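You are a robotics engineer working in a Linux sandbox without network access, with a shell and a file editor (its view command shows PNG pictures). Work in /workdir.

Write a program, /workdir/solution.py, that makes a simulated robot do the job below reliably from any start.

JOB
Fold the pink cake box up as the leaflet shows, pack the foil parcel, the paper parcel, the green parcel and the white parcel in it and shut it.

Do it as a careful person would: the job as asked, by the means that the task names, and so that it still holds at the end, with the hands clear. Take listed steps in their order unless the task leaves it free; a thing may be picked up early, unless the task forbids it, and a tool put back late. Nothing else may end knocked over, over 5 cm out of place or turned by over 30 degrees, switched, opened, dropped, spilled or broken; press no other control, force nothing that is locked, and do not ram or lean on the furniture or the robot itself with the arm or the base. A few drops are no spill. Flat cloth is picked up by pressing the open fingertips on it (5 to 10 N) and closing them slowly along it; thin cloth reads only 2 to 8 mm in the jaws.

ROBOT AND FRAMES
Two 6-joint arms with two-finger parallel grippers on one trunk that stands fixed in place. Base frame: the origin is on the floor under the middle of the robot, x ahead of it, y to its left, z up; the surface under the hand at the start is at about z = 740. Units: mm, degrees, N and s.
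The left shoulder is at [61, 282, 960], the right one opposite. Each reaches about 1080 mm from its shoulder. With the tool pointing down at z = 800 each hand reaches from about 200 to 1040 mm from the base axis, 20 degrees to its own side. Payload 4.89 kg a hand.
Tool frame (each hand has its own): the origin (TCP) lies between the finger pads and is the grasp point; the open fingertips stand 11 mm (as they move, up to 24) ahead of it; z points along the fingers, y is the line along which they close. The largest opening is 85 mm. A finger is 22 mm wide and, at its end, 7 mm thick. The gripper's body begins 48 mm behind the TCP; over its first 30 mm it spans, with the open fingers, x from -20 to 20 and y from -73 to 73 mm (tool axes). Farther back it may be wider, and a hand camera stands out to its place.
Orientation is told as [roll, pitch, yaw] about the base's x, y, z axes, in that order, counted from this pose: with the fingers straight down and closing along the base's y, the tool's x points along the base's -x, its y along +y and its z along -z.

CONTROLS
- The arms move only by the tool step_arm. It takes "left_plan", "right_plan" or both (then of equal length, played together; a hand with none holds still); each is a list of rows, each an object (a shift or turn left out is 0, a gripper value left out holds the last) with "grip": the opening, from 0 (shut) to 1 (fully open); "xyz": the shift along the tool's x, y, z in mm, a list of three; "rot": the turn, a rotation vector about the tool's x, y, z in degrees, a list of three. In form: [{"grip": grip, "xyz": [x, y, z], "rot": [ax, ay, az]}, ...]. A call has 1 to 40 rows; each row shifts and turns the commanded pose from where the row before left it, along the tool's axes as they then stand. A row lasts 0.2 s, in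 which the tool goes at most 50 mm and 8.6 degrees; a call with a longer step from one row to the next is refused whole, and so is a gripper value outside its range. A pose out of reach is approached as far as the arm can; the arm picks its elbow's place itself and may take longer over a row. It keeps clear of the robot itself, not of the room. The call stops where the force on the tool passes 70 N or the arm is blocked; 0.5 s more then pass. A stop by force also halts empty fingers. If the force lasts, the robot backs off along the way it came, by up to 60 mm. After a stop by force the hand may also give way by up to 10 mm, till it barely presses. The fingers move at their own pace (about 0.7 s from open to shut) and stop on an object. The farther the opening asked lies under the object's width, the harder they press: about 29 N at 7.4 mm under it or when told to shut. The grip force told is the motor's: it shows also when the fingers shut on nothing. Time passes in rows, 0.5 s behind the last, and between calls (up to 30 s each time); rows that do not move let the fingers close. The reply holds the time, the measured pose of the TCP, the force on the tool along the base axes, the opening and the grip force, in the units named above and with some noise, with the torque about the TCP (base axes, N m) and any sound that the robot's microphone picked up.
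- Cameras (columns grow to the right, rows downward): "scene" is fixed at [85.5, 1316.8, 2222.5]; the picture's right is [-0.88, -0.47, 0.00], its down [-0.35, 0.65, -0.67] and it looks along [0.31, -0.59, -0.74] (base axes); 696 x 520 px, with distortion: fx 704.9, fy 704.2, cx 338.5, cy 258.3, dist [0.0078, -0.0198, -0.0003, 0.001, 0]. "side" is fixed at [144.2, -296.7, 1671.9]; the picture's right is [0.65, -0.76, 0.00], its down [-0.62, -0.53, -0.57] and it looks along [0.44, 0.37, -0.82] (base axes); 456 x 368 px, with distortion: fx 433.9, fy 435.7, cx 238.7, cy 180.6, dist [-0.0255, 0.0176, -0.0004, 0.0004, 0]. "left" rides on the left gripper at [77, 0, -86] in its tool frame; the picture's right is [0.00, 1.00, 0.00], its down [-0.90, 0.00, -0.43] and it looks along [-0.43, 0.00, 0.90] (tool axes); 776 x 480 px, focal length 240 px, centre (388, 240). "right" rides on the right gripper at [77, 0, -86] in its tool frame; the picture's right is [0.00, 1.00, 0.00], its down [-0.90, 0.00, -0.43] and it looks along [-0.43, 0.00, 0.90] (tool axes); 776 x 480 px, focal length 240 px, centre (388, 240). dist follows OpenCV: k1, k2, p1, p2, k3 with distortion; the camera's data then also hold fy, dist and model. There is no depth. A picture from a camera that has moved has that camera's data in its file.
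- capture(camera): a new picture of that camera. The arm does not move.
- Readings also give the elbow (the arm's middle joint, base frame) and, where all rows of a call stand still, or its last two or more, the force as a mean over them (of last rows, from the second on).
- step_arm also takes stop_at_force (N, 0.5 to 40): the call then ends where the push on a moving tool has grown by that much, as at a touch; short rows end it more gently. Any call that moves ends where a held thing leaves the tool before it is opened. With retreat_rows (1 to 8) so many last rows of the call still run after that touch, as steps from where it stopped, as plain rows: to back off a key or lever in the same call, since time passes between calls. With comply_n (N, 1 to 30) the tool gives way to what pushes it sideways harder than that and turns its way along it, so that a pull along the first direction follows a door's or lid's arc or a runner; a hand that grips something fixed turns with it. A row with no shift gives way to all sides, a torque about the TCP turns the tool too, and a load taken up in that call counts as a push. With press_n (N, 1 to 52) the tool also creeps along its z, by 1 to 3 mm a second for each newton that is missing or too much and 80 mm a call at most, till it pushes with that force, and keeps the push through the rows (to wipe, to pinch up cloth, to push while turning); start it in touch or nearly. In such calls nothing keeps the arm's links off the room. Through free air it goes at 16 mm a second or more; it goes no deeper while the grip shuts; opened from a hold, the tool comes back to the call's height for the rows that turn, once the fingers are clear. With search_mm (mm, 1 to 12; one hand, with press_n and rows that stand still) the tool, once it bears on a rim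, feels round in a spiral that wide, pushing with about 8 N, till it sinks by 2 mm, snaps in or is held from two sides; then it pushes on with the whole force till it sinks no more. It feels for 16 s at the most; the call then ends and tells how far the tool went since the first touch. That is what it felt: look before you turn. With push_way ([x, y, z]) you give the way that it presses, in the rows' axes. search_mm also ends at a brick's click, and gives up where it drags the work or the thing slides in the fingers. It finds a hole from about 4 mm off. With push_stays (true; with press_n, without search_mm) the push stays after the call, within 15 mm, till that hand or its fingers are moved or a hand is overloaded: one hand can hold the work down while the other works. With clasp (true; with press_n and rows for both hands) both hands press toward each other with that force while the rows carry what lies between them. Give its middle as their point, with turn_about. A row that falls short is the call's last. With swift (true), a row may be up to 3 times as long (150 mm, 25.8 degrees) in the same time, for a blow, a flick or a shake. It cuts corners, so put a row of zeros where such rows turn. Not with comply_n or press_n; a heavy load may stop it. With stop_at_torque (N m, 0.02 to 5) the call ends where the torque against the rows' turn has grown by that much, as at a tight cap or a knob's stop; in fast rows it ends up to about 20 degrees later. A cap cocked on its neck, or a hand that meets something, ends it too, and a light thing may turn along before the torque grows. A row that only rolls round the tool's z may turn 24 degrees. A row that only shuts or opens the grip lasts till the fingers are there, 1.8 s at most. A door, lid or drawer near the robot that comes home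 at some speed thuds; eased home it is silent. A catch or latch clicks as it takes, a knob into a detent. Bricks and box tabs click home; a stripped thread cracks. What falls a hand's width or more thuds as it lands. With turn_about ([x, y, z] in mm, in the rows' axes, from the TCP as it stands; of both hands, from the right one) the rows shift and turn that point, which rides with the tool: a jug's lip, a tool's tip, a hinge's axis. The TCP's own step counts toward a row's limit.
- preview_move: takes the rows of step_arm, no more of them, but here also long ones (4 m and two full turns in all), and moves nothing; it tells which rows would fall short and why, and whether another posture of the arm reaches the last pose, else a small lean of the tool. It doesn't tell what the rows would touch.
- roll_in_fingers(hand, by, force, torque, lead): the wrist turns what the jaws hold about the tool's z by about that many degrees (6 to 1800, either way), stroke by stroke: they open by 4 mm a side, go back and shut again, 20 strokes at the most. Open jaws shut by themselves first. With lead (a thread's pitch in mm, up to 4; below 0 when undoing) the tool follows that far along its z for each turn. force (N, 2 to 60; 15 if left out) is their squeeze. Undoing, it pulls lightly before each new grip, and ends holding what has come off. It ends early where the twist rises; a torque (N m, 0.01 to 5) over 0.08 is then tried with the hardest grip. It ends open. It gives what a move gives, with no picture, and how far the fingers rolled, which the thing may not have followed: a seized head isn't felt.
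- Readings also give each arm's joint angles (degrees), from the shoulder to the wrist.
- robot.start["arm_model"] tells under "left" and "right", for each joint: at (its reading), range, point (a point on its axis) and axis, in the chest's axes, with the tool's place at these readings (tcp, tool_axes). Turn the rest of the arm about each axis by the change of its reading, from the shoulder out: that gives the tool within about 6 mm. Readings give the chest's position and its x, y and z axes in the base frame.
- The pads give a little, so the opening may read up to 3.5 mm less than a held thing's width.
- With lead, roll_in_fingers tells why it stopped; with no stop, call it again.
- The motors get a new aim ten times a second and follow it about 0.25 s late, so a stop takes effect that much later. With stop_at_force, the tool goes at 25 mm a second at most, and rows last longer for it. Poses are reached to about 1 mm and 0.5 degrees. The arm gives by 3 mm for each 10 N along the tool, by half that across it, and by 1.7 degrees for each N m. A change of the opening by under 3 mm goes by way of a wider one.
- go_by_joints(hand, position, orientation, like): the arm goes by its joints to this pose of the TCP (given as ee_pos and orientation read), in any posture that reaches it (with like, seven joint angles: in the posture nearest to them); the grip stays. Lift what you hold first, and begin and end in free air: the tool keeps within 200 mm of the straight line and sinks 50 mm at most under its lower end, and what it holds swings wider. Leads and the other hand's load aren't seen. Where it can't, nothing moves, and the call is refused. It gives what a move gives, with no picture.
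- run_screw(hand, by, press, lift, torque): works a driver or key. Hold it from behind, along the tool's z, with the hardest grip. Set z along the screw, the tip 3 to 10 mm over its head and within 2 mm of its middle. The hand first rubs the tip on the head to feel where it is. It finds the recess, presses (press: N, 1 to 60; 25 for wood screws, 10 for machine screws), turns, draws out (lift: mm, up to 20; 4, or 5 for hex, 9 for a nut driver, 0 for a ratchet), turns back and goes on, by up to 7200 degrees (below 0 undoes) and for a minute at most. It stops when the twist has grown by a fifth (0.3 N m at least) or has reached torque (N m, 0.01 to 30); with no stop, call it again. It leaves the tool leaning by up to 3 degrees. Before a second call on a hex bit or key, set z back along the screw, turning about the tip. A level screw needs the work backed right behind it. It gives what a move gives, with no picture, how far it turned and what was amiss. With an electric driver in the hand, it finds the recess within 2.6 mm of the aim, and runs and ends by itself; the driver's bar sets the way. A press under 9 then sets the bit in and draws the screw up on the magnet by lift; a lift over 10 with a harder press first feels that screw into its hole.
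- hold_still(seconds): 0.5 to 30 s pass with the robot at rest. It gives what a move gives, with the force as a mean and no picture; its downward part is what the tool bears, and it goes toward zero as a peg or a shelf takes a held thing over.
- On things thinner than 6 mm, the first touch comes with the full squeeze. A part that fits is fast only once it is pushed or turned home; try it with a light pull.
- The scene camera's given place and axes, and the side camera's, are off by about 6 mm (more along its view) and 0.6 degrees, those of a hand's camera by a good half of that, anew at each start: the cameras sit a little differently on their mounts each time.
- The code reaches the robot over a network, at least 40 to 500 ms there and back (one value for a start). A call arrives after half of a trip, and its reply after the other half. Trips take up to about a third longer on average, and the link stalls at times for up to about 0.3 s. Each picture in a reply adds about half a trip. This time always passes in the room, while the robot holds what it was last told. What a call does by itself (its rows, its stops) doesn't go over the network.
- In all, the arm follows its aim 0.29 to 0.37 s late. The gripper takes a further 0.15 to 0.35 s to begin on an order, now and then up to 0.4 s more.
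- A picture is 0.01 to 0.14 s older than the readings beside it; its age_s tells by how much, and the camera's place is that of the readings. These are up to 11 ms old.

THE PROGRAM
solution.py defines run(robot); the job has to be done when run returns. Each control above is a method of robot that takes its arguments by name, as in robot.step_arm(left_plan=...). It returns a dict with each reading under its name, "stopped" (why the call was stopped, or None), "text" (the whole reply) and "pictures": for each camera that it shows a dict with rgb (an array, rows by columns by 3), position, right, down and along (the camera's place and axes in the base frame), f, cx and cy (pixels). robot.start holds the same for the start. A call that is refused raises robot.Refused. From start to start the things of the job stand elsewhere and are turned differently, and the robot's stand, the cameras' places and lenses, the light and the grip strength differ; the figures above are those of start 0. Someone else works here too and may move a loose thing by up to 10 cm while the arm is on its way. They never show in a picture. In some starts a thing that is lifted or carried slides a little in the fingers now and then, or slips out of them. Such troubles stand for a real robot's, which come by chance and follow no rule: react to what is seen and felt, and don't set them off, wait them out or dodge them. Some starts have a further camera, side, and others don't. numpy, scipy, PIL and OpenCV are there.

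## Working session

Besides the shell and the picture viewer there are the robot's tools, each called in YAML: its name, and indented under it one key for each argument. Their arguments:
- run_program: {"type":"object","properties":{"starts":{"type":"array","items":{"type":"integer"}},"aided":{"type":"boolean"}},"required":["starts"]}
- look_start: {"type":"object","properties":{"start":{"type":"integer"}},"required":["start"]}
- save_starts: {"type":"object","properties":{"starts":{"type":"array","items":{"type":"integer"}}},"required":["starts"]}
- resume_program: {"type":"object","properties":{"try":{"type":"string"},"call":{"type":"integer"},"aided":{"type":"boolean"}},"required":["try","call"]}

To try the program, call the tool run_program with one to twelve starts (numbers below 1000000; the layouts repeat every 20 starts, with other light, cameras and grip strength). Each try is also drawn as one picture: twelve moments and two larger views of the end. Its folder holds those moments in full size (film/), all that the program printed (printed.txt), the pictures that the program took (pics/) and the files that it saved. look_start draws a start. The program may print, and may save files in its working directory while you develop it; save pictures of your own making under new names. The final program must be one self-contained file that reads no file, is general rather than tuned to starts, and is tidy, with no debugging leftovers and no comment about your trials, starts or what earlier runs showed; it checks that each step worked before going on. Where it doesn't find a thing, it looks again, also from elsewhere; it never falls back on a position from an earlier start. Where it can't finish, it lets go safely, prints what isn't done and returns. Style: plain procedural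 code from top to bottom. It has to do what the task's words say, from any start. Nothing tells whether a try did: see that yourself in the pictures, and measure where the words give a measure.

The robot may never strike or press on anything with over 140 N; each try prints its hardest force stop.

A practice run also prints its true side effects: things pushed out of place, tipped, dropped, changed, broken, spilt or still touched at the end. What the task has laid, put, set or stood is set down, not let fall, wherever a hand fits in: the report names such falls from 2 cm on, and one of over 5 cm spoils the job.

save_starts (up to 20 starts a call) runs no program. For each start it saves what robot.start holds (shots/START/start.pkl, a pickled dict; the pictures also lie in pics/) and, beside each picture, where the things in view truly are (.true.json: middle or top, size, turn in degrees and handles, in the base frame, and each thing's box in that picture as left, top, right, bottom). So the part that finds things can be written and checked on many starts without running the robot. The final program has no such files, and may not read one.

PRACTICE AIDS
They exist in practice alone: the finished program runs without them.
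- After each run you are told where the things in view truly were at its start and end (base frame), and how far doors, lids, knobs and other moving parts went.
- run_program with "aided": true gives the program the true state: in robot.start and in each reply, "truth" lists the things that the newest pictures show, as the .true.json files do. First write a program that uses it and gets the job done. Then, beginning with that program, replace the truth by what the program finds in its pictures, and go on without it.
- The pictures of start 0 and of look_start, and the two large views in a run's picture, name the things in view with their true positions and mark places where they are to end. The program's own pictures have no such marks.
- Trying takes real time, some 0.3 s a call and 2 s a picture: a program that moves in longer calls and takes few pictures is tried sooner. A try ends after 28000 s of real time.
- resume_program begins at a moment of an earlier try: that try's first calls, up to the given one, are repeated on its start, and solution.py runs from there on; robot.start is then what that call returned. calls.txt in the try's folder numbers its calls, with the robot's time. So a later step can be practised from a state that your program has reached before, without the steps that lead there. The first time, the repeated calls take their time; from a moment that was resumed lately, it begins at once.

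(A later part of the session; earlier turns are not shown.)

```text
truly, at the start (base frame, mm): pink cake box middle [435.0, 213.0, 741.0], turned -115.0 degrees; foil parcel middle [418.0, -214.0, 754.0], turned -55.0 degrees; pink cake box inside top [439.0, 211.0, 742.0], turned -115.0 degrees; paper parcel middle [468.0, -176.0, 754.0], turned -56.0 degrees; green parcel middle [518.0, -139.0, 754.0], turned -57.0 degrees; white parcel middle [567.0, -102.0, 754.0], turned -58.0 degrees; pink cake box left back ear middle [579.0, 292.0, 741.0], turned to 0.0 degrees (shut 90.0, open 0.0); pink cake box left lid wing middle [665.0, 239.0, 741.0], turned to 0.0 degrees (shut 90.0, open 0.0); pink cake box left outer wall middle [494.0, 338.0, 741.0], turned to 0.0 degrees (shut 90.0, open 0.0); pink cake box left wall top middle [508.0, 369.0, 741.0], turned to 0.0 degrees (shut 90.0, open 0.0); pink cake box left inner wall middle [523.0, 399.0, 741.0], turned to 0.0 degrees (shut 90.0, open 0.0); pink cake box back wall middle [524.0, 171.0, 741.0], turned to -0.0 degrees (shut 90.0, open 0.0); pink cake box lid middle [612.0, 130.0, 741.0], turned to 0.0 degrees (shut 90.0, open 0.0); serving tray middle [493.0, -158.0, 745.0], turned -56.0 degrees; pink cake box left front ear middle [404.0, 374.0, 741.0], turned to -0.0 degrees (shut 90.0, open 0.0); pink cake box tuck flap middle [697.0, 90.0, 741.0], turned to -0.0 degrees (shut 90.0, open 0.0)
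truly, at the end (base frame, mm): pink cake box middle [454.0, 150.0, 741.0], turned -80.0 degrees; foil parcel middle [443.0, 220.0, 752.0], turned 12.0 degrees; pink cake box inside top [458.0, 151.0, 742.0], turned -80.0 degrees; paper parcel middle [470.0, 81.0, 752.0], turned 10.0 degrees; green parcel middle [455.0, 186.0, 752.0], turned 12.0 degrees; white parcel middle [460.0, 134.0, 752.0], turned 11.0 degrees; serving tray middle [493.0, -158.0, 745.0], turned -56.0 degrees; pink cake box right wall top middle [472.0, 48.0, 805.0], turned to 85.5 degrees (shut 90.0, open 0.0); pink cake box right front ear middle [433.0, 41.0, 774.0], turned to 89.6 degrees (shut 90.0, open 0.0); pink cake box right lid wing middle [469.0, 54.0, 778.0], turned to 89.1 degrees (shut 90.0, open 0.0); pink cake box right outer wall middle [472.0, 46.0, 773.0], turned to 89.6 degrees (shut 90.0, open 0.0); pink cake box right inner wall middle [472.0, 51.0, 774.0], turned to 93.9 degrees (shut 90.0, open 0.0); pink cake box right back ear middle [507.0, 55.0, 771.0], turned to 89.6 degrees (shut 90.0, open 0.0); pink cake box lid middle [453.0, 150.0, 803.0], turned to 90.6 degrees (shut 90.0, open 0.0)
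truly, parts that move: pink cake box left back ear turns from 90 (shut) to 0 (open) degrees: 0 at the start, -29.9 to 139.3 on the way, 89.6 at the end; pink cake box left lid wing turns from 90 (shut) to 0 (open) degrees: 0 at the start, 0 to 146.8 on the way, 89.1 at the end; pink cake box left outer wall turns from 90 (shut) to 0 (open) degrees: 0 at the start, -0.1 to 90.4 on the way, 89.6 at the end; pink cake box left wall top turns from 90 (shut) to 0 (open) degrees: 0 at the start, -0.7 to 89 on the way, 84.3 at the end; pink cake box left inner wall turns from 90 (shut) to 0 (open) degrees: 0 at the start, 0 to 131.5 on the way, 94.9 at the end; pink cake box back wall turns from 90 (shut) to 0 (open) degrees: -0 at the start, -0.1 to 156.6 on the way, 91.2 at the end; pink cake box lid turns from 90 (shut) to 0 (open) degrees: 0 at the start, -54.9 to 90.6 on the way, 90.6 at the end; pink cake box left front ear turns from 90 (shut) to 0 (open) degrees: -0 at the start, -19.5 to 141 on the way, 89.6 at the end
The box is folded, packed and shut.
```

```bash
cd /workdir; ls runs/061_start174 runs/061_start174/pics | tail -80; cat runs/061_start174/printed.txt; ls src dev; cat mk
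```

```text
513_right.json
513_right.png
520_right.json
520_right.png
522_right.json
522_right.png
523_right.json
523_right.png
525_right.json
525_right.png
527_right.json
527_right.png
535_right.json
535_right.png
537_right.json
537_right.png
538_right.json
538_right.png
540_right.json
540_right.png
542_right.json
542_right.png
550_left.json
550_left.png
552_right.json
552_right.png
555_right.json
555_right.png
563_left.json
563_left.png
565_right.json
565_right.png
568_right.json
568_right.png
570_right.json
570_right.png
572_right.json
572_right.png
579_right.json
579_right.png
581_right.json
581_right.png
588_right.json
588_right.png
590_right.json
590_right.png
592_right.json
592_right.png
593_right.json
593_right.png
603_right.json
603_right.png
605_right.json
605_right.png
612_right.json
612_right.png
614_right.json
614_right.png
616_right.json
616_right.png
617_right.json
617_right.png
626_right.json
626_right.png
628_right.json
628_right.png
632_right.json
632_right.png
638_left.json
638_left.png
640_right.json
640_right.png
643_right.json
643_right.png
650_left.json
650_left.png
652_right.json
652_right.png
655_right.json
655_right.png
While trying to pack the green parcel: the right hand was stopped: stopped in row 22 (right hand): the held thing left the tool; the commanded pose is now the measured one
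While trying to pack the green parcel: the fingers did not get round the parcel
While trying to pack the green parcel: the fingers did not get round the parcel
While trying to pack the green parcel: the fingers did not get round the parcel
Not done, nor what follows it: pack the green parcel
dev:
bound.pkl
calib.py
crowd.py
e1.py
e2.py
e3.py
e4.py
e5.py
e6.py
e7.py
ed.py
ends.py
gapat.py
hook.py
kin.py
layouts.py
lib0.py
lib1.py
lib2.py
mock.py
mock2.py
off.py
pf.py
pk.py
solution_054.py
solution_056.py
src_040
src_041
src_043
src_044
src_045
src_045b
src_050
src_053
src_056
src_060
st.py
survey_off.py
topdown.py
ur.py
world.py
x.py
x_038.py

src:
a_base.py
b_move.py
c_see.py
d_room.py
e_look.py
f_fold.py
g_pack.py
h_run.py
#!/usr/bin/env python3
"""mk final | mk [truth] [stop=K] [from=RUN:K]"""
import sys, glob, pickle, base64, zlib
src = ''.join(open(f).read() for f in sorted(glob.glob('/workdir/src/*.py')))
A = dict((a.split('=') + [''])[:2] for a in sys.argv[1:])
if 'final' not in A:
    resume, n = None, 0
    if 'from' in A:
        run, k = A['from'].split(':'); f = open(glob.glob(f'/workdir/runs/{run}*/states.pkl')[0], 'rb')
        while True:
            kk, n, what, state, T = pickle.load(f)
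            if kk == int(k): break
        resume = (kk, base64.b64encode(zlib.compress(pickle.dumps((state, T)))).decode()); print('resume at call', n, what)
    src += f"\n\nFROM, USE_TRUTH, STOP = {n}, {'truth' in A}, {A.get('stop')}\nRESUME = {resume!r}\n" + open('/workdir/dev/hook.py').read()
open('/workdir/solution.py', 'w').write(src)
```

View /workdir/runs/061_start174/film.png

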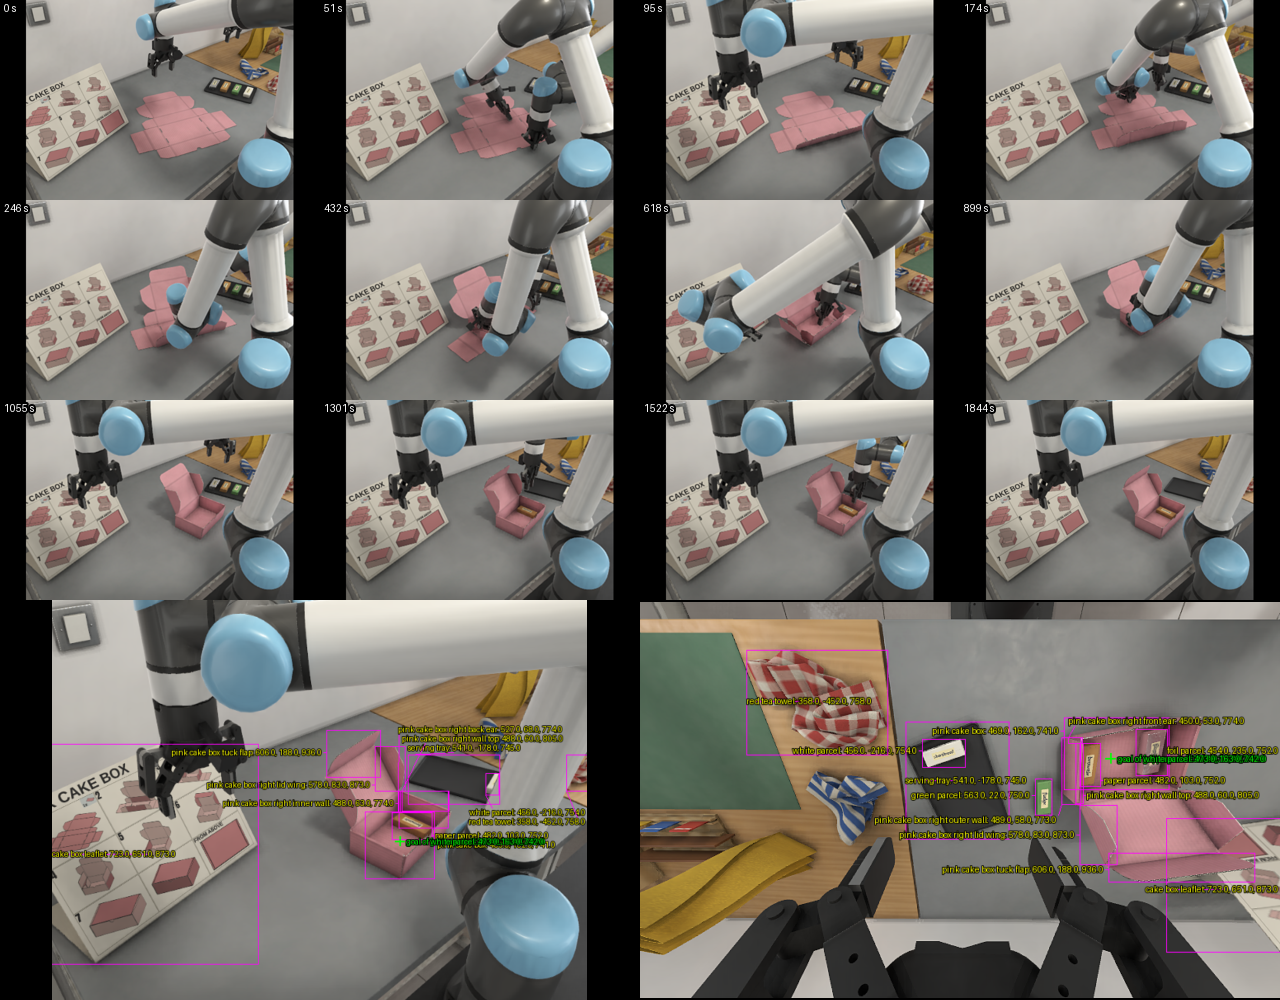

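```bash
cd /workdir && cat src/g_pack.py src/h_run.py
```

```text
# ---------------------------------------------------------------- parcels

# A parcel's length and width, and the heights of its bottom and top. One that has slipped may stand on edge or lie on another.
LYING, ON_EDGE, ON_TOP = vec(90, 35, 3, 24), vec(90, 21, 3, 38), vec(90, 35, 24, 45)
ALIKE = {'foil': 'white', 'white': 'foil'}


def outline_contrast(view, place, size, gap=1.5):
    """How well a block at this place stands out, from 0 to 1, by the pixels at a gap inside and outside its outline."""
    corners = [(u * size[0], v * size[1], z) for u in (-0.5, 0.5) for v in (-0.5, 0.5) for z in size[2:]]
    pixels = to_pixels(view, on_table(place, corners))
    hull = pixels[cv2.convexHull(pixels.astype(np.float32), returnPoints=False)[:, 0]]
    sides = np.roll(hull, -1, axis=0) - hull
    lengths = np.linalg.norm(sides, axis=1)
    points = (hull + sides * np.linspace(0.1, 0.9, 12)[:, None, None]).reshape(-1, 2)
    normals = np.tile(sides[:, ::-1] * (gap, -gap) / lengths[:, None], (12, 1))
    steps = [sample(plane, points + normals) - sample(plane, points - normals) for plane in view.shade]
    contrast = np.tanh(np.abs(steps).max(axis=0) / (0.2 * gap))
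    return np.average(contrast * (1 - sample(view.hidden, points, 1)), weights=np.tile(lengths, 12))


def wrapping(view, place, size):
    """Which parcel this is, if any, by how its ends differ from the cream of a label; and that cream, if its own label shows."""
    def colours(along, across):
        patch = np.array([(u, v * size[1], size[3]) for u in along for v in np.linspace(-across, across, 11)])
        return np.array([sample(plane, to_pixels(view, on_table(place, patch))) for plane in view.shade])

    label = colours(range(-20, 21), 0.2)
    cream = np.median(label[:, label[1] >= np.median(label[1])], axis=1)
    labelled = cream[1] - np.percentile(label[1], 5) > 0.12 and -0.06 < cream[1] - cream[2] < 0.34 and abs(cream[0] - cream[1]) < 0.17 and cream[1] > 4.4
    ends = [colours(along, 0.27) for along in (range(-39, -29), range(30, 40))]
    red, green, blue = np.median(np.hstack(ends), axis=1) - (cream if labelled else S.cream)
    crinkles = np.mean([np.ptp(np.percentile(end[1], (10, 90))) for end in ends])
    hues = np.diff(np.hstack(ends), axis=0)
    name = 'unknown' if labelled else None
    if np.ptp(np.percentile(hues, (15, 85), axis=1), axis=0).max() < 0.16:
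        if green - red > 0.12 and green - blue > 0.05:
            name = 'green'
        elif red - green > 0.1 and green - blue > 0.1:
            name = 'paper'
        elif abs(red - green) < 0.12 and green - blue < 0.02 and green > -0.9:
            name = 'foil' if crinkles + max(0, -green) * (0.5 if labelled else 0.2) > 0.15 else 'white'
    return name, cream if labelled else None


def block_guesses(view, middle, span, size):
    """Where within a span of a point four edges show that would fit a block's top: (how well, place)."""
    def side_pair(edges, blur, apart, axis):
        edges = cv2.dilate(cv2.blur(edges, blur), np.ones((3, 3)))
        return np.roll(edges, int(apart / 4), axis) * np.roll(edges, -int(apart / 4), axis)

    ticks = np.arange(-span - 50, span + 50, 2.0)
    grid = np.stack(np.meshgrid(ticks, ticks, size[3], indexing='ij'), axis=-1)[:, :, 0]
    guesses = []
    for angle in range(0, 180, 6):
        points = on_table((*middle[:2], angle), grid)
        pixels = to_pixels(view, points).astype(np.float32)
        shown = cv2.remap(view.hidden, pixels, None, cv2.INTER_NEAREST, borderValue=1) == 0
        top = np.array([cv2.remap(plane, pixels, None, cv2.INTER_LINEAR) for plane in view.shade])
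        ends, flanks = (np.tanh(np.abs(change).max(axis=0) / 0.12) * shown for change in np.gradient(top, axis=(1, 2)))
        fit = (side_pair(flanks, (1, 40), size[1], 1) * side_pair(ends, (int(size[1] * 0.4), 1), size[0], 0)) ** 0.25
        best = (fit > 0.5) & (fit == cv2.dilate(fit, np.ones((11, 11)))) & (np.linalg.norm(grid[..., :2], axis=2) < span)
        guesses += [(fit[i, j], vec(*points[i, j, :2], angle)) for i, j in np.argwhere(best)]
    return guesses


def fit_blocks(view, middle, span, sizes):
    """The likeliest guesses for blocks of these sizes, each drawn onto its outline."""
    guesses = [(fit - 0.1 * (size is ON_EDGE), place, size) for size in sizes for fit, place in block_guesses(view, middle, span, size)]
    tried, blocks = [], []
    for _, place, size in sorted(guesses, key=lambda guess: -guess[0]):
        if len(tried) < 14 and all(np.linalg.norm((place - other)[:2]) > 22 for other in tried):
            tried.append(place)
            fit = minimize(lambda at: -outline_contrast(view, at, size), place, method='Nelder-Mead',
                           options={'initial_simplex': place + 3 * np.r_[[np.zeros(3)], np.eye(3)], 'xatol': 0.2, 'fatol': 1})
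            name, cream = wrapping(view, fit.x, size)
            merit = -fit.fun - 0.25 * (cream is None) - 0.1 * (name == 'unknown') - 0.1 * (size is ON_TOP)
            blocks.append(SimpleNamespace(name=name, place=fit.x, size=size, merit=merit, cream=cream))
    return blocks


def find_parcels(view, middle, span, close=False):
    """The parcels that show within a span of a point, the clearest first. Only a close picture tells one that lies on another."""
    blocks = fit_blocks(view, middle, span, [LYING, ON_EDGE]) + fit_blocks(view, middle, span, [ON_TOP] * close)
    found = []
    for block in sorted(blocks, key=lambda block: -block.merit):
        if block.name and block.merit > 0.5 and not any(overlap(block, other) for other in found):
            found.append(block)
    if found and found[0].merit > 0.9:
        S.cream = found[0].cream
    return found


def overlap(parcel, other):
    spine = [(u, 0, 0) for u in range(-28, 29, 7)]
    return np.linalg.norm(on_table(parcel.place, spine)[:, None] - on_table(other.place, spine), axis=2).min() < 22


def apart(parcel, other):
    return np.linalg.norm((parcel.place - other.place)[:2])


def lengthwise(parcel):
    return vec(cos(parcel.place[2]), sin(parcel.place[2]), 0)


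def spot_in_box(parcel):
    """Its u, v and angle."""
    return np.r_[in_frame(S.place, (*parcel.place[:2], 0))[:2], wrap(parcel.place[2] - S.place[2], 180)]


def look_into_box():
    """Notes the box's place and the spots of the parcels in it."""
    look(['lid'])
    x, y, _ = on_table(S.place, (-10, 0, 0))
    spots = map(spot_in_box, find_parcels(view_from('right', x, y, 310, S.place[2]), S.place, 110))
    S.packed = [spot for spot in spots if abs(spot[0]) < 55 and abs(spot[1]) < 90]


def packed_between(low, high):
    return [spot for spot in S.packed if low < spot[1] < high]


def over_parcel(parcel, height, opening=None):
    return vec(*parcel.place[:2], TABLE + parcel.size[2] + height + 19), tool(wrap(parcel.place[2] - 30, 180) + 30), opening


def hover_over(name, stowed):
    """Finds a parcel, other than those stowed, and holds the open hand over it till a close picture shows it lying there.

    Foil and white paper can pass for each other, from afar above all."""
    def find(view, middle, span, names, close=False):
        parcels = find_parcels(view, middle, span, close)
        loose = [parcel for parcel in parcels if all(np.linalg.norm((spot_in_box(parcel) - spot)[:2]) > 15 for spot in stowed)]
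        return sorted((parcel for parcel in loose if parcel.name in names), key=lambda parcel: 0.1 * (parcel.name != name) - parcel.merit)

    def close_look(parcel, names):
        for _ in range(3):
            reach('right', over_parcel(parcel, 110, 85), 200)
            seen = min(find(snap('right'), parcel.place, 120, names, True), key=lambda seen: apart(seen, parcel), default=None)
            if not seen or apart(seen, parcel) < 15 and seen.merit > 0.65:
                return seen
            parcel = seen

    alike = [name, ALIKE.get(name)]
    lookouts = [(530, -150, 0), (560, -260, 90), (400, -200, 0), (640, -120, 0)]
    lookouts.insert(0 if len(S.packed) > len(stowed) else 2, (*on_table(S.place, (0, -70, 0))[:2], 90))
    for count, (x, y, yaw) in enumerate(lookouts):
        view = view_from('right', x, y, 400, yaw)
        for parcel in find(view, to_plane(view, vec(388, 165)[None], TABLE)[0], 270, alike)[:3]:
            parcel = close_look(parcel, [name] if name == 'foil' and count < 2 else alike)
            if parcel:
                return parcel
    raise Trouble(f'the {name} parcel was not found')


def off_centre(parcel):
    """How far along its length the parcel lies from the middle of the jaws that have shut on it."""
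    view = snap('right')
    return max(range(-46, 47, 2), key=lambda shift: outline_contrast(view, parcel.place + lengthwise(parcel) * shift, parcel.size, 6))


def lower_to(lowest):
    """Tells whether the parcel in the jaws came all the way down."""
    move('right', [lowest], speed=1.5, stop_at_force=3, carrying=True)
    return tip_of('right')[2] < 20


def release(opening):
    """Opens the jaws and draws them out, slowly while they are between parcels."""
    grip('right', opening)
    move('right', [lifted(S.aim['right'], height) for height in (34, 38, 42, 46, 50, 140)], speed=20)


def shove(parcel, toward):
    """A shut finger pushes a parcel lengthwise, the way nearer to a direction, as far as the tray's rim. Tells which way."""
    def behind(distance, height):
        position, axes, _ = over_parcel(parcel, height + 2)
        return position - way * distance, axes, 0

    way = lengthwise(parcel) * np.copysign(1, lengthwise(parcel) @ toward)
    reach('right', behind(65, 55), 140, speed=25)
    if not move('right', [behind(65, 14)], speed=5, stop_at_force=4):
        move('right', [behind(22, 14)], speed=3, stop_at_force=2)
    move('right', [lifted(S.aim['right'], 140)], speed=20)
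    return way


def make_way(parcel):
    """Pushes a parcel and the neighbour that lies in the fingers' way past each other."""
    fingers = on_table(parcel.place, [(0, v, 0) for v in (-30, 30)])
    for other in find_parcels(snap('right'), parcel.place, 120, True):
        gap = np.max(np.abs(in_frame(other.place, fingers) / other.size[:3])[:, :2], axis=1).min()
        if apart(other, parcel) > 8 and gap < 0.7:
            shove(other, -shove(parcel, (parcel.place - other.place) * (1, 1, 0)))
            return


def grasp(parcel):
    """Tells whether the jaws have shut on the parcel's middle. If not, they come up again."""
    width = parcel.size[1]
    move('right', [over_parcel(parcel, 45, width + 16)], speed=20)
    if move('right', [over_parcel(parcel, 8)], speed=5, stop_at_force=4) and tip_of('right')[2] > parcel.size[2] + 13:
        # A finger has landed on a neighbour. If the parcel leans on that, the closing jaws tip it off.
        move('right', [backed(S.aim['right'], 4, opening) for opening in np.arange(width + 16, 15, -5)])
    else:
        grip('right', width - 5)
        if abs(opening_of('right') - width) < 3 and abs(off_centre(parcel)) <= 8:
            return True
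    release(width + 16)
    return False


def take(name, stowed):
    """Grips a parcel. If that fails though the parcel has not been moved, something is in the fingers' way."""
    missed = None
    for _ in range(6):
        parcel = hover_over(name, stowed)
        if missed and apart(parcel, missed) < 6:
            make_way(parcel)
            missed = None
        elif grasp(parcel):
            return parcel
        else:
            missed = parcel
    raise Trouble('the fingers did not get round the parcel')


def pack(name, seat, stowed):
    """Carries a parcel in over the front part of the side wall, clear of the lid's wing, and sets it down at v = seat."""
    def in_box(u, v, height):
        return pose((u, v, height), tool(), ahead=22)

    parcel, S.set_down = take(name, stowed), None
    width = parcel.size[1]
    way = [over_parcel(parcel, 95), in_box(-12, -170, 95), in_box(-5, seat, 93)]
    try:
        move('right', [over_parcel(parcel, 45)], speed=10, carrying=True)
        move('right', way + [in_box(2, seat, 38)], speed=30, carrying=True)
        if not lower_to(in_box(4, seat, 0)):
            raise Trouble('the parcel came down on something')
    except Trouble:
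        if abs(opening_of('right') - width) < 3:
            u, v, _ = tip_of('right')
            way_back = way[::-1] if abs(u) < 66 and abs(v) < 160 else way[:1]
            move('right', [lifted(S.aim['right'], 115), *way_back, over_parcel(parcel, 30)], speed=25)
            lower_to(over_parcel(parcel, 0))
            release(width + 5)
        raise
    release(opening_of('right') + 4)
    S.set_down = name


def finger_into_box(u, v):
    reach('right', pose((u, v, 35), tool(), 0), 140, speed=25)
    if move('right', [pose((u, v, 6), tool())], speed=5, stop_at_force=4):
        raise Trouble('the fingers came down on something')


def spread_pair():
    """Opening fingers push the first two parcels out toward the side walls, leaving room there for the lid's wings."""
    u, v, _ = np.mean(S.packed, axis=0) if len(S.packed) == 2 else (4, 0, 0)
    finger_into_box(u, v)
    move('right', [pose((u, np.interp(opening, [0, 77], [v, 1.5]), 6), tool(), opening, tips(opening)) for opening in range(7, 78, 5)])
    move('right', [pose((u, 1.5, 12), tool(), 68, 15), pose((u, 1.5, 130), tool())], speed=20)


def nudge_third():
    """A shut finger pushes the third parcel up to the first, to make room for the last."""
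    u, v, _ = packed_between(-50, 30)[0]
    finger_into_box(u, v - 35)
    move('right', [pose((u, 7.5, 6), tool())], speed=3, stop_at_force=8)
    move('right', [pose((u, 2, 10), tool()), pose((u, 2, 140), tool())], speed=20)


# ---------------------------------------------------------------- the job

def astray():
    """How far the box is from where the hands work on it. With the lid half over it, it stays where it is."""
    return 0 if S.station is None or lid_slope() > 110 else np.linalg.norm((S.place - S.station) * (1, 1, 2))


def carry_to_station():
    if S.locked:
        carry_by_side_wall(max(S.locked), S.station)
    else:
        carry_by_front_wall(S.station, False)


def insist(what, is_done, act, check):
    """Acts, clears the hands and checks by a look, till the thing is seen to be done. A box that has strayed is first fetched back."""
    leeway = 45
    for _ in range(6):
        if is_done():
            return
        try:
            if astray() > leeway:
                carry_to_station()
            else:
                act()
        except Trouble as trouble:
            print(f'While trying to {what}: {trouble}')
            leeway = 25
        let_go()
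        try:
            check()
        except Trouble as trouble:
            raise GiveUp(f'{what}: {trouble}')
    if not is_done():
        raise GiveUp(what)


def fold(what, least, act, *also_moved):
    """A folding step: it is done when the creases named stand at their least angles."""
    insist(what, lambda: all(S.folds[name] >= angle for name, angle in least.items()), act, lambda: look([*least, *also_moved]))


def bring_to(wish, *hand_spots):
    S.station = free_place(vec(*wish), footprint(*hand_spots))
    insist('move the box to where the hands can work on it', lambda: astray() < 16, carry_to_station, look)


def fold_end_walls():
    insist('slide the blank clear', lambda: overhang() < 0 and S.cover is None, slide_blank, survey)
    fold('lift the front wall', {'front wall': 45}, lift_front_wall)
    goal = free_place(vec(480, 240, -20), footprint((212, -205)))
    fold('fold the front wall', {'front wall': 79}, lambda: carry_by_front_wall(goal, True))
    bring_to(goal, (212, -205))
    fold('lift the right wing', {'right wing': 17}, lift_wing)
    fold('fold the back wall', {'back wall': 78}, fold_back_wall, 'lid', 'right wing')


def fold_sides():
    bring_to((510, 280, 0), (-8, -270), (-8, 280), (110, -220), (110, 230))
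    for s, side in HAND.items():
        fold(f'fold in the {side} ears', {f'{side} front ear': EAR_IN, f'{side} back ear': EAR_IN}, lambda: fold_ears(s))
    for s, side in HAND.items():
        fold(f'raise the {side} wall', {f'{side} outer wall': 40}, lambda: raise_outer_wall(s))
    lock_side(-1)
    bring_to((520, 200, 0), (0, -150), (0, 260))
    lock_side(1)


def lock_side(s):
    wall = f'{HAND[s]} outer wall'
    insist(f'lock the {HAND[s]} wall', lambda: s in S.locked and S.folds[wall] > 75, lambda: roll_inner_wall(s), lambda: look([wall]))


def fold_lid_parts():
    bring_to((465, 162, 10))
    for s in (-1, 1):
        fold(f'fold the {HAND[s]} wing', {f'{HAND[s]} wing': 84}, lambda: fold_wing(s), 'lid')
    fold('fold the tuck flap', {'flap': 50}, fold_flap, 'lid')


def stow(name, seat):
    """A parcel that has slipped into the box does not count: it is taken up again and set down."""
    def is_stowed():
        return S.set_down == name and any(abs(spot[2]) < 20 for spot in packed_between(seat - 18, seat + 18))

    stowed = S.packed
    insist(f'pack the {name} parcel', is_stowed, lambda: pack(name, seat, stowed), look_into_box)


def pack_parcels():
    """Each parcel is set down near the middle, where the jaws have room, and then pushed aside."""
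    stow('foil', 35)
    stow('paper', -35)
    insist('make room in the box', lambda: not packed_between(-62, 62), spread_pair, look_into_box)
    stow('green', 8)
    insist('make room in the box', lambda: not packed_between(-50, 30), nudge_third, look_into_box)
    stow('white', -16)


def run(robot):
    S.robot, S.reply, S.pressing, S.station = robot, robot.start, set(), None
    S.clicks, S.locked = 0, set()
    S.packed, S.set_down, S.cream = [], None, np.log([205, 195, 162])
    S.aim = {hand: measured(hand) for hand in HAND.values()}
    S.doubt = {hand: np.diag([1, 1, 1, 0.1, 0.1, 0.1]) for hand in HAND.values()}
    S.mount = {hand: np.zeros(6) for hand in HAND.values()}
    S.place, S.folds, S.seen_folds = np.zeros(3), dict.fromkeys(PANELS, 0.0), dict.fromkeys(PANELS, 0.0)
    try:
        survey()
        fold_end_walls()
        fold_sides()
        fold_lid_parts()
        pack_parcels()
        fold('shut the lid', {'lid': 85}, shut_lid)
        print('The box is folded, packed and shut.')
    except (GiveUp, Trouble) as reason:
        print(f'Not done, nor what follows it: {reason}')
        let_go()
        with contextlib.suppress(Trouble):
            travel({})
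```

```bash
cd /workdir && cat src/a_base.py src/b_move.py
```

```text
"""Folds the pink cake box, packs the four parcels and shuts it.

Box frame: the origin lies on the table under the middle of the box's floor, u points
toward the lid, v to the left of that and z up. A side is +1 (left) or -1 (right).
"""
import contextlib
import re
from types import SimpleNamespace

import cv2
import numpy as np
from scipy.ndimage import map_coordinates
from scipy.optimize import least_squares, minimize
from scipy.spatial.transform import Rotation

TABLE = 740.0
UP = np.array([0.0, 0.0, 1.0])
DOWNWARD = np.diag([-1.0, 1.0, -1.0])
HAND = {1: 'left', -1: 'right'}
EAR_IN = 65

S = SimpleNamespace()


class Trouble(Exception):
    """A step went wrong, and may be tried again."""


class GiveUp(Exception):
    """The job cannot be finished."""


# ---------------------------------------------------------------- geometry

def vec(*parts):
    return np.array(parts, float)


def sin(degrees):
    return np.sin(np.radians(degrees))


def cos(degrees):
    return np.cos(np.radians(degrees))


def unit(v):
    return v / np.linalg.norm(v)


def turn(axis, degrees):
    x, y, z = unit(vec(*axis))
    k = np.array([[0, -z, y], [z, 0, -x], [-y, x, 0]])
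    return np.eye(3) + sin(degrees) * k + (1 - cos(degrees)) * k @ k


def wrap(angle, period=360):
    return (angle + period / 2) % period - period / 2


def on_table(place, points):
    """Base-frame points from those in the frame of a thing that lies at (x, y, angle)."""
    return np.asarray(points, float) @ turn(UP, place[2]).T + vec(place[0], place[1], TABLE)


def in_frame(place, points):
    return (np.asarray(points, float) - vec(place[0], place[1], TABLE)) @ turn(UP, place[2])


# ---------------------------------------------------------------- the card

def cut_blank():
    """The panels as they lie flat: name -> (parent, point on the crease, outward way, outline)."""
    def mirrored(half):
        return half + [(u, -v) for u, v in reversed(half)]

    panels = {
        'floor': (None, None, None, mirrored([(-66, 105.8), (66, 105.8)])),
        'front wall': ('floor', (-66, 0), (-1, 0), mirrored([(-118, 0.1), (-121, 8), (-129, 11), (-129, 103.5), (-66, 103.5)])),
        'back wall': ('floor', (66, 0), (1, 0), mirrored([(66, 103.5), (130, 103.5)])),
        'lid': ('back wall', (130, 0), (1, 0), mirrored([(130, 97.5), (259.6, 97.5)])),
        'flap': ('lid', (259.6, 0), (1, 0), mirrored([(259.6, 94), (301, 94), (310, 91.6), (316.6, 85), (319, 76)])),
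    }
    ear = [(67.5, 103.5), (128, 103.5), (128, 140), (112, 165.5), (67.5, 165.5)]
    wing = [(133, 97.5), (134, 107.5), (139, 118), (147, 127.5), (168, 142.5), (188, 155), (237, 155), (257, 97.5)]
    for s, side in HAND.items():
        for name, parent, crease, outline in (
                ('front ear', 'front wall', 103.5, [(-u, v) for u, v in ear]),
                ('back ear', 'back wall', 103.5, ear),
                ('outer wall', 'floor', 105.8, [(-66, 105.8), (66, 105.8), (66, 169.7), (-66, 169.7)]),
                ('wall top', side + ' outer wall', 169.7, [(-64, 169.7), (64, 169.7), (64, 174.6), (-64, 174.6)]),
                ('inner wall', side + ' wall top', 174.6, [(-62, 174.6), (62, 174.6), (60, 237.5), (-60, 237.5)]),
                ('wing', 'lid', 97.5, wing)):
            panels[f'{side} {name}'] = (parent, (0, s * crease), (0, s), [(u, s * v) for u, v in outline])
    return panels


PANELS = cut_blank()
OUTLINES = {name: np.array([(u, v, 0.9) for u, v in panel[3]]) for name, panel in PANELS.items()}


def folded(folds, points=OUTLINES):
    """Where the panels' points come to lie, in the box frame, with the creases at these angles."""
    frames = {'floor': (np.eye(3), np.zeros(3))}
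    for name, (parent, crease, outward, _) in PANELS.items():
        if parent:
            axes, shift = frames[parent]
            bend = turn((outward[1], -outward[0], 0), folds.get(name, 0))
            pivot = vec(*crease, 0.9)
            frames[name] = (axes @ bend, shift + axes @ (pivot - bend @ pivot))
    return {name: p @ frames[name][0].T + frames[name][1] for name, p in points.items()}


def along_outline(corners, step):
    """Points along a closed outline."""
    points = []
    for a, b in zip(corners, np.roll(corners, -1, axis=0)):
        count = max(1, int(np.linalg.norm(b - a) / step))
        points += [a + (b - a) * (k + 0.5) / count for k in range(count)]
    return np.array(points)


RIMS = {name: along_outline(outline, 5) for name, outline in OUTLINES.items()}


# ---------------------------------------------------------------- moving the hands
# A pose is (TCP, tool axes, opening in mm or None), in the base frame.

def tool(yaw=0, to_u=0, to_v=0):
    """Tool axes with the fingers down, turned by yaw, the hand then leaning toward +u and +v."""
    lean = np.hypot(to_u, to_v)
    return (turn((-to_v, to_u, 0), lean) if lean else np.eye(3)) @ turn(UP, yaw) @ DOWNWARD


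def pointing(fingers, camera_side):
    z = unit(fingers)
    x = unit(camera_side - z * (camera_side @ z))
    return np.array([x, np.cross(z, x), z]).T


def tips(opening):
    """How far the fingertips stand ahead of the TCP."""
    return np.interp(opening, [0, 20, 40, 60, 85], [24, 23.3, 21.3, 17.8, 11])


def pose(tip, axes, opening=None, ahead=24, place=None):
    """The pose that brings the fingertips to a point, with point and axes in the box frame."""
    place = S.place if place is None else place
    axes = turn(UP, place[2]) @ axes
    return on_table(place, tip) - axes[:, 2] * ahead, axes, opening


def shifted(old, shift=(0, 0, 0), opening=None):
    return old[0] + turn(UP, S.place[2]) @ vec(*shift), old[1], opening


def backed(old, distance, opening=None):
    return old[0] - old[1][:, 2] * distance, old[1], opening


def lifted(old, height):
    return vec(*old[0][:2], max(old[0][2], TABLE + height)), old[1], old[2]


def measured(hand):
    axes = Rotation.from_euler('xyz', S.reply[hand + '_orientation'], degrees=True).as_matrix() @ DOWNWARD
    return vec(*S.reply[hand + '_ee_pos']), axes, None


def opening_of(hand):
    return S.reply[hand + '_width']


def tip_of(hand):
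    position, axes, _ = measured(hand)
    return in_frame(S.place, position + axes[:, 2] * tips(opening_of(hand)))


def split(start, way, speed, spin):
    steps = []
    for old, new in zip([start] + way, way):
        twist = Rotation.from_matrix(old[1].T @ new[1]).as_rotvec(degrees=True)
        count = int(np.ceil(max(1, np.linalg.norm(new[0] - old[0]) / speed, np.linalg.norm(twist) / spin) - 0.001))
        for part in np.arange(1, count + 1) / count:
            axes = old[1] @ Rotation.from_rotvec(twist * part, degrees=True).as_matrix()
            steps.append((old[0] + (new[0] - old[0]) * part, axes, new[2]))
    return steps


def rows_for(hand, steps):
    rows = []
    for old, new in zip([S.aim[hand]] + steps, steps):
        rows.append({'xyz': (old[1].T @ (new[0] - old[0])).tolist(),
                     'rot': Rotation.from_matrix(old[1].T @ new[1]).as_rotvec(degrees=True).tolist()})
        if new[2] is not None:
            rows[-1]['grip'] = float(np.clip(new[2] / 85, 0, 1))
    return rows


def note(reply):
    S.reply = reply
    S.clicks += sum(line.count('click') for line in reply['text'].splitlines() if 'heard' in line)


def track_aim(hand, steps, jolt):
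    """Rows start from the commanded pose, which cannot be read and which touches shift. A Kalman filter keeps track of it."""
    def spread(mm, degrees):
        return np.diag(np.repeat([mm, degrees], 3) ** 2)

    position, axes, _ = measured(hand)
    before, last = ([S.aim[hand]] + steps)[-2:]
    carry = np.eye(6)
    carry[:3, 3:] = np.radians(np.cross(np.eye(3), last[0] - S.aim[hand][0]).T)
    doubt = carry @ S.doubt[hand] @ carry.T + spread(*jolt)
    load = np.linalg.norm(S.reply[hand + '_wrist_force'])
    noise = spread(0.5 + 0.04 * np.linalg.norm(last[0] - before[0]) + 0.5 * load, 0.25 + 0.05 * load)
    gain = doubt @ np.linalg.inv(doubt + noise)
    fix = gain @ np.r_[position - last[0], Rotation.from_matrix(axes @ last[1].T).as_rotvec(degrees=True)]
    S.doubt[hand] = doubt - gain @ doubt
    S.aim[hand] = last[0] + fix[:3], Rotation.from_rotvec(fix[3:], degrees=True).as_matrix() @ last[1], None


def send(steps, **options):
    """One call of step_arm. Tells why the call ended early, if it did."""
    try:
        note(S.robot.step_arm(**{hand + '_plan': rows_for(hand, steps[hand]) for hand in steps}, **options))
    except S.robot.Refused as refusal:
        raise Trouble(f'a move was refused ({refusal})')
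    text = S.reply['text']
    stop = 'out of reach' if 'out of reach' in text else 'touch' if 'as much as was asked' in text else S.reply['stopped']
    for hand, way in steps.items():
        here = measured(hand)
        if stop == 'touch':
            track_aim(hand, [min(split(S.aim[hand], way, 0.25, 0.25), key=lambda step: np.linalg.norm(step[0] - here[0]))], (1, 0.5))
        elif stop:
            track_aim(hand, [here] * 2, (4, 1))
        elif 'press_n' in options:
            track_aim(hand, [(here[0], way[-1][1])] * 2, (6, 0.3))
        else:
            track_aim(hand, way, (0.1, 0.02))
    return stop


def move(hand, way, speed=45, spin=8, carrying=False, **options):
    """Takes a hand through poses, by so many mm and degrees a row. Tells whether a touch ended it."""
    S.pressing.discard(hand)
    while way:
        steps = split(S.aim[hand], way, speed, spin)
        sent, way = steps[:40], steps[40:]
        stop = send({hand: sent}, **options)
        if stop == 'touch':
            return True
        if stop and 'held thing left' in S.reply['text'] and not carrying:
            way = steps[int(re.search(r'stopped in row (\d+)', S.reply['text'])[1]) - 1:]
        elif stop:
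            raise Trouble(f'the {hand} hand was stopped: {stop}')
    return False


def press(hand, direction, force, way=None, speed=3, **options):
    """Pushes along a direction of the box frame, standing still or through some poses."""
    push_way = S.aim[hand][1].T @ turn(UP, S.place[2]) @ direction
    move(hand, way or [S.aim[hand]] * 4, speed, press_n=force, push_way=push_way.tolist(), **options)
    if options.get('push_stays'):
        S.pressing.add(hand)


def grip(hand, opening):
    move(hand, [shifted(S.aim[hand], opening=opening)] * 4)


def wait(seconds):
    note(S.robot.hold_still(seconds=seconds))


def reach(hand, goal, height, speed=45):
    """Up to a height over the table, across, and down to a pose."""
    move(hand, [lifted(S.aim[hand], height), lifted(goal, height), goal], speed)


def hold_down(hand, spot, axes, force, opening=0, slide=0):
    """Pins a thing to the table; the push stays while the other hand works. The hand may come down a little farther along u."""
    def at(height, along=0):
        return pose((spot[0] + along, spot[1], low + height), axes, opening, tips(opening))

    low = 11 * np.sqrt(1 - axes[2, 2] ** 2)
    reach(hand, at(10, slide), 150)
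    if slide:
        move(hand, [at(8)], speed=5)
    if not move(hand, [at(-6)], speed=1, stop_at_force=3) or tip_of(hand)[2] > low + 9:
        raise Trouble('the fingers did not come down where they should')
    press(hand, -UP, force, push_stays=True)


def back_off(hand, distance=80):
    """Lets go of any card and draws the fingers out the way that they point."""
    if 1 < opening_of(hand) < 15:
        move(hand, [shifted(S.aim[hand], opening=28)] * 4, stop_at_force=40)
    move(hand, [backed(S.aim[hand], distance)], speed=25)


def let_go():
    for hand in sorted(HAND.values(), key=lambda hand: hand in S.pressing):
        if S.aim[hand][0][2] < TABLE + 200 or 1 < opening_of(hand) < 15:
            try:
                back_off(hand)
            except Trouble as trouble:
                print(f'While letting go: {trouble}')


def one_by_one(goals):
    """Takes the hands to their poses in turn. Arms that stand in each other's way first step aside."""
    for _ in range(3):
        with contextlib.suppress(Trouble):
            for hand, goal in goals.items():
                reach(hand, goal, 300)
            return
        for s, hand in HAND.items():
            with contextlib.suppress(Trouble):
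                move(hand, [(S.aim[hand][0] + vec(0, s * 100, 0), S.aim[hand][1], None)], speed=20)
    raise Trouble('the arms are blocked')


def travel(goals):
    """Both hands go high over the table to their poses, or else to their resting places; at once if they can."""
    resting = {hand: (vec(440, 240 + s * 420, TABLE + 360), DOWNWARD, 85) for s, hand in HAND.items() if hand not in goals}
    targets = {**resting, **goals}
    ways = {hand: [S.aim[hand]] * 4 * (hand in goals) + [lifted(S.aim[hand], 300), lifted(goal, 300), goal, goal] for hand, goal in targets.items()}
    while ways:
        steps = {hand: split(S.aim[hand], way, 48, 8.4) for hand, way in ways.items()}
        count = min(40, max(map(len, steps.values())))
        if send({hand: (way + way[-1:] * count)[:count] for hand, way in steps.items()}):
            return one_by_one(targets)
        ways = {hand: way[count:] for hand, way in steps.items() if way[count:]}
```

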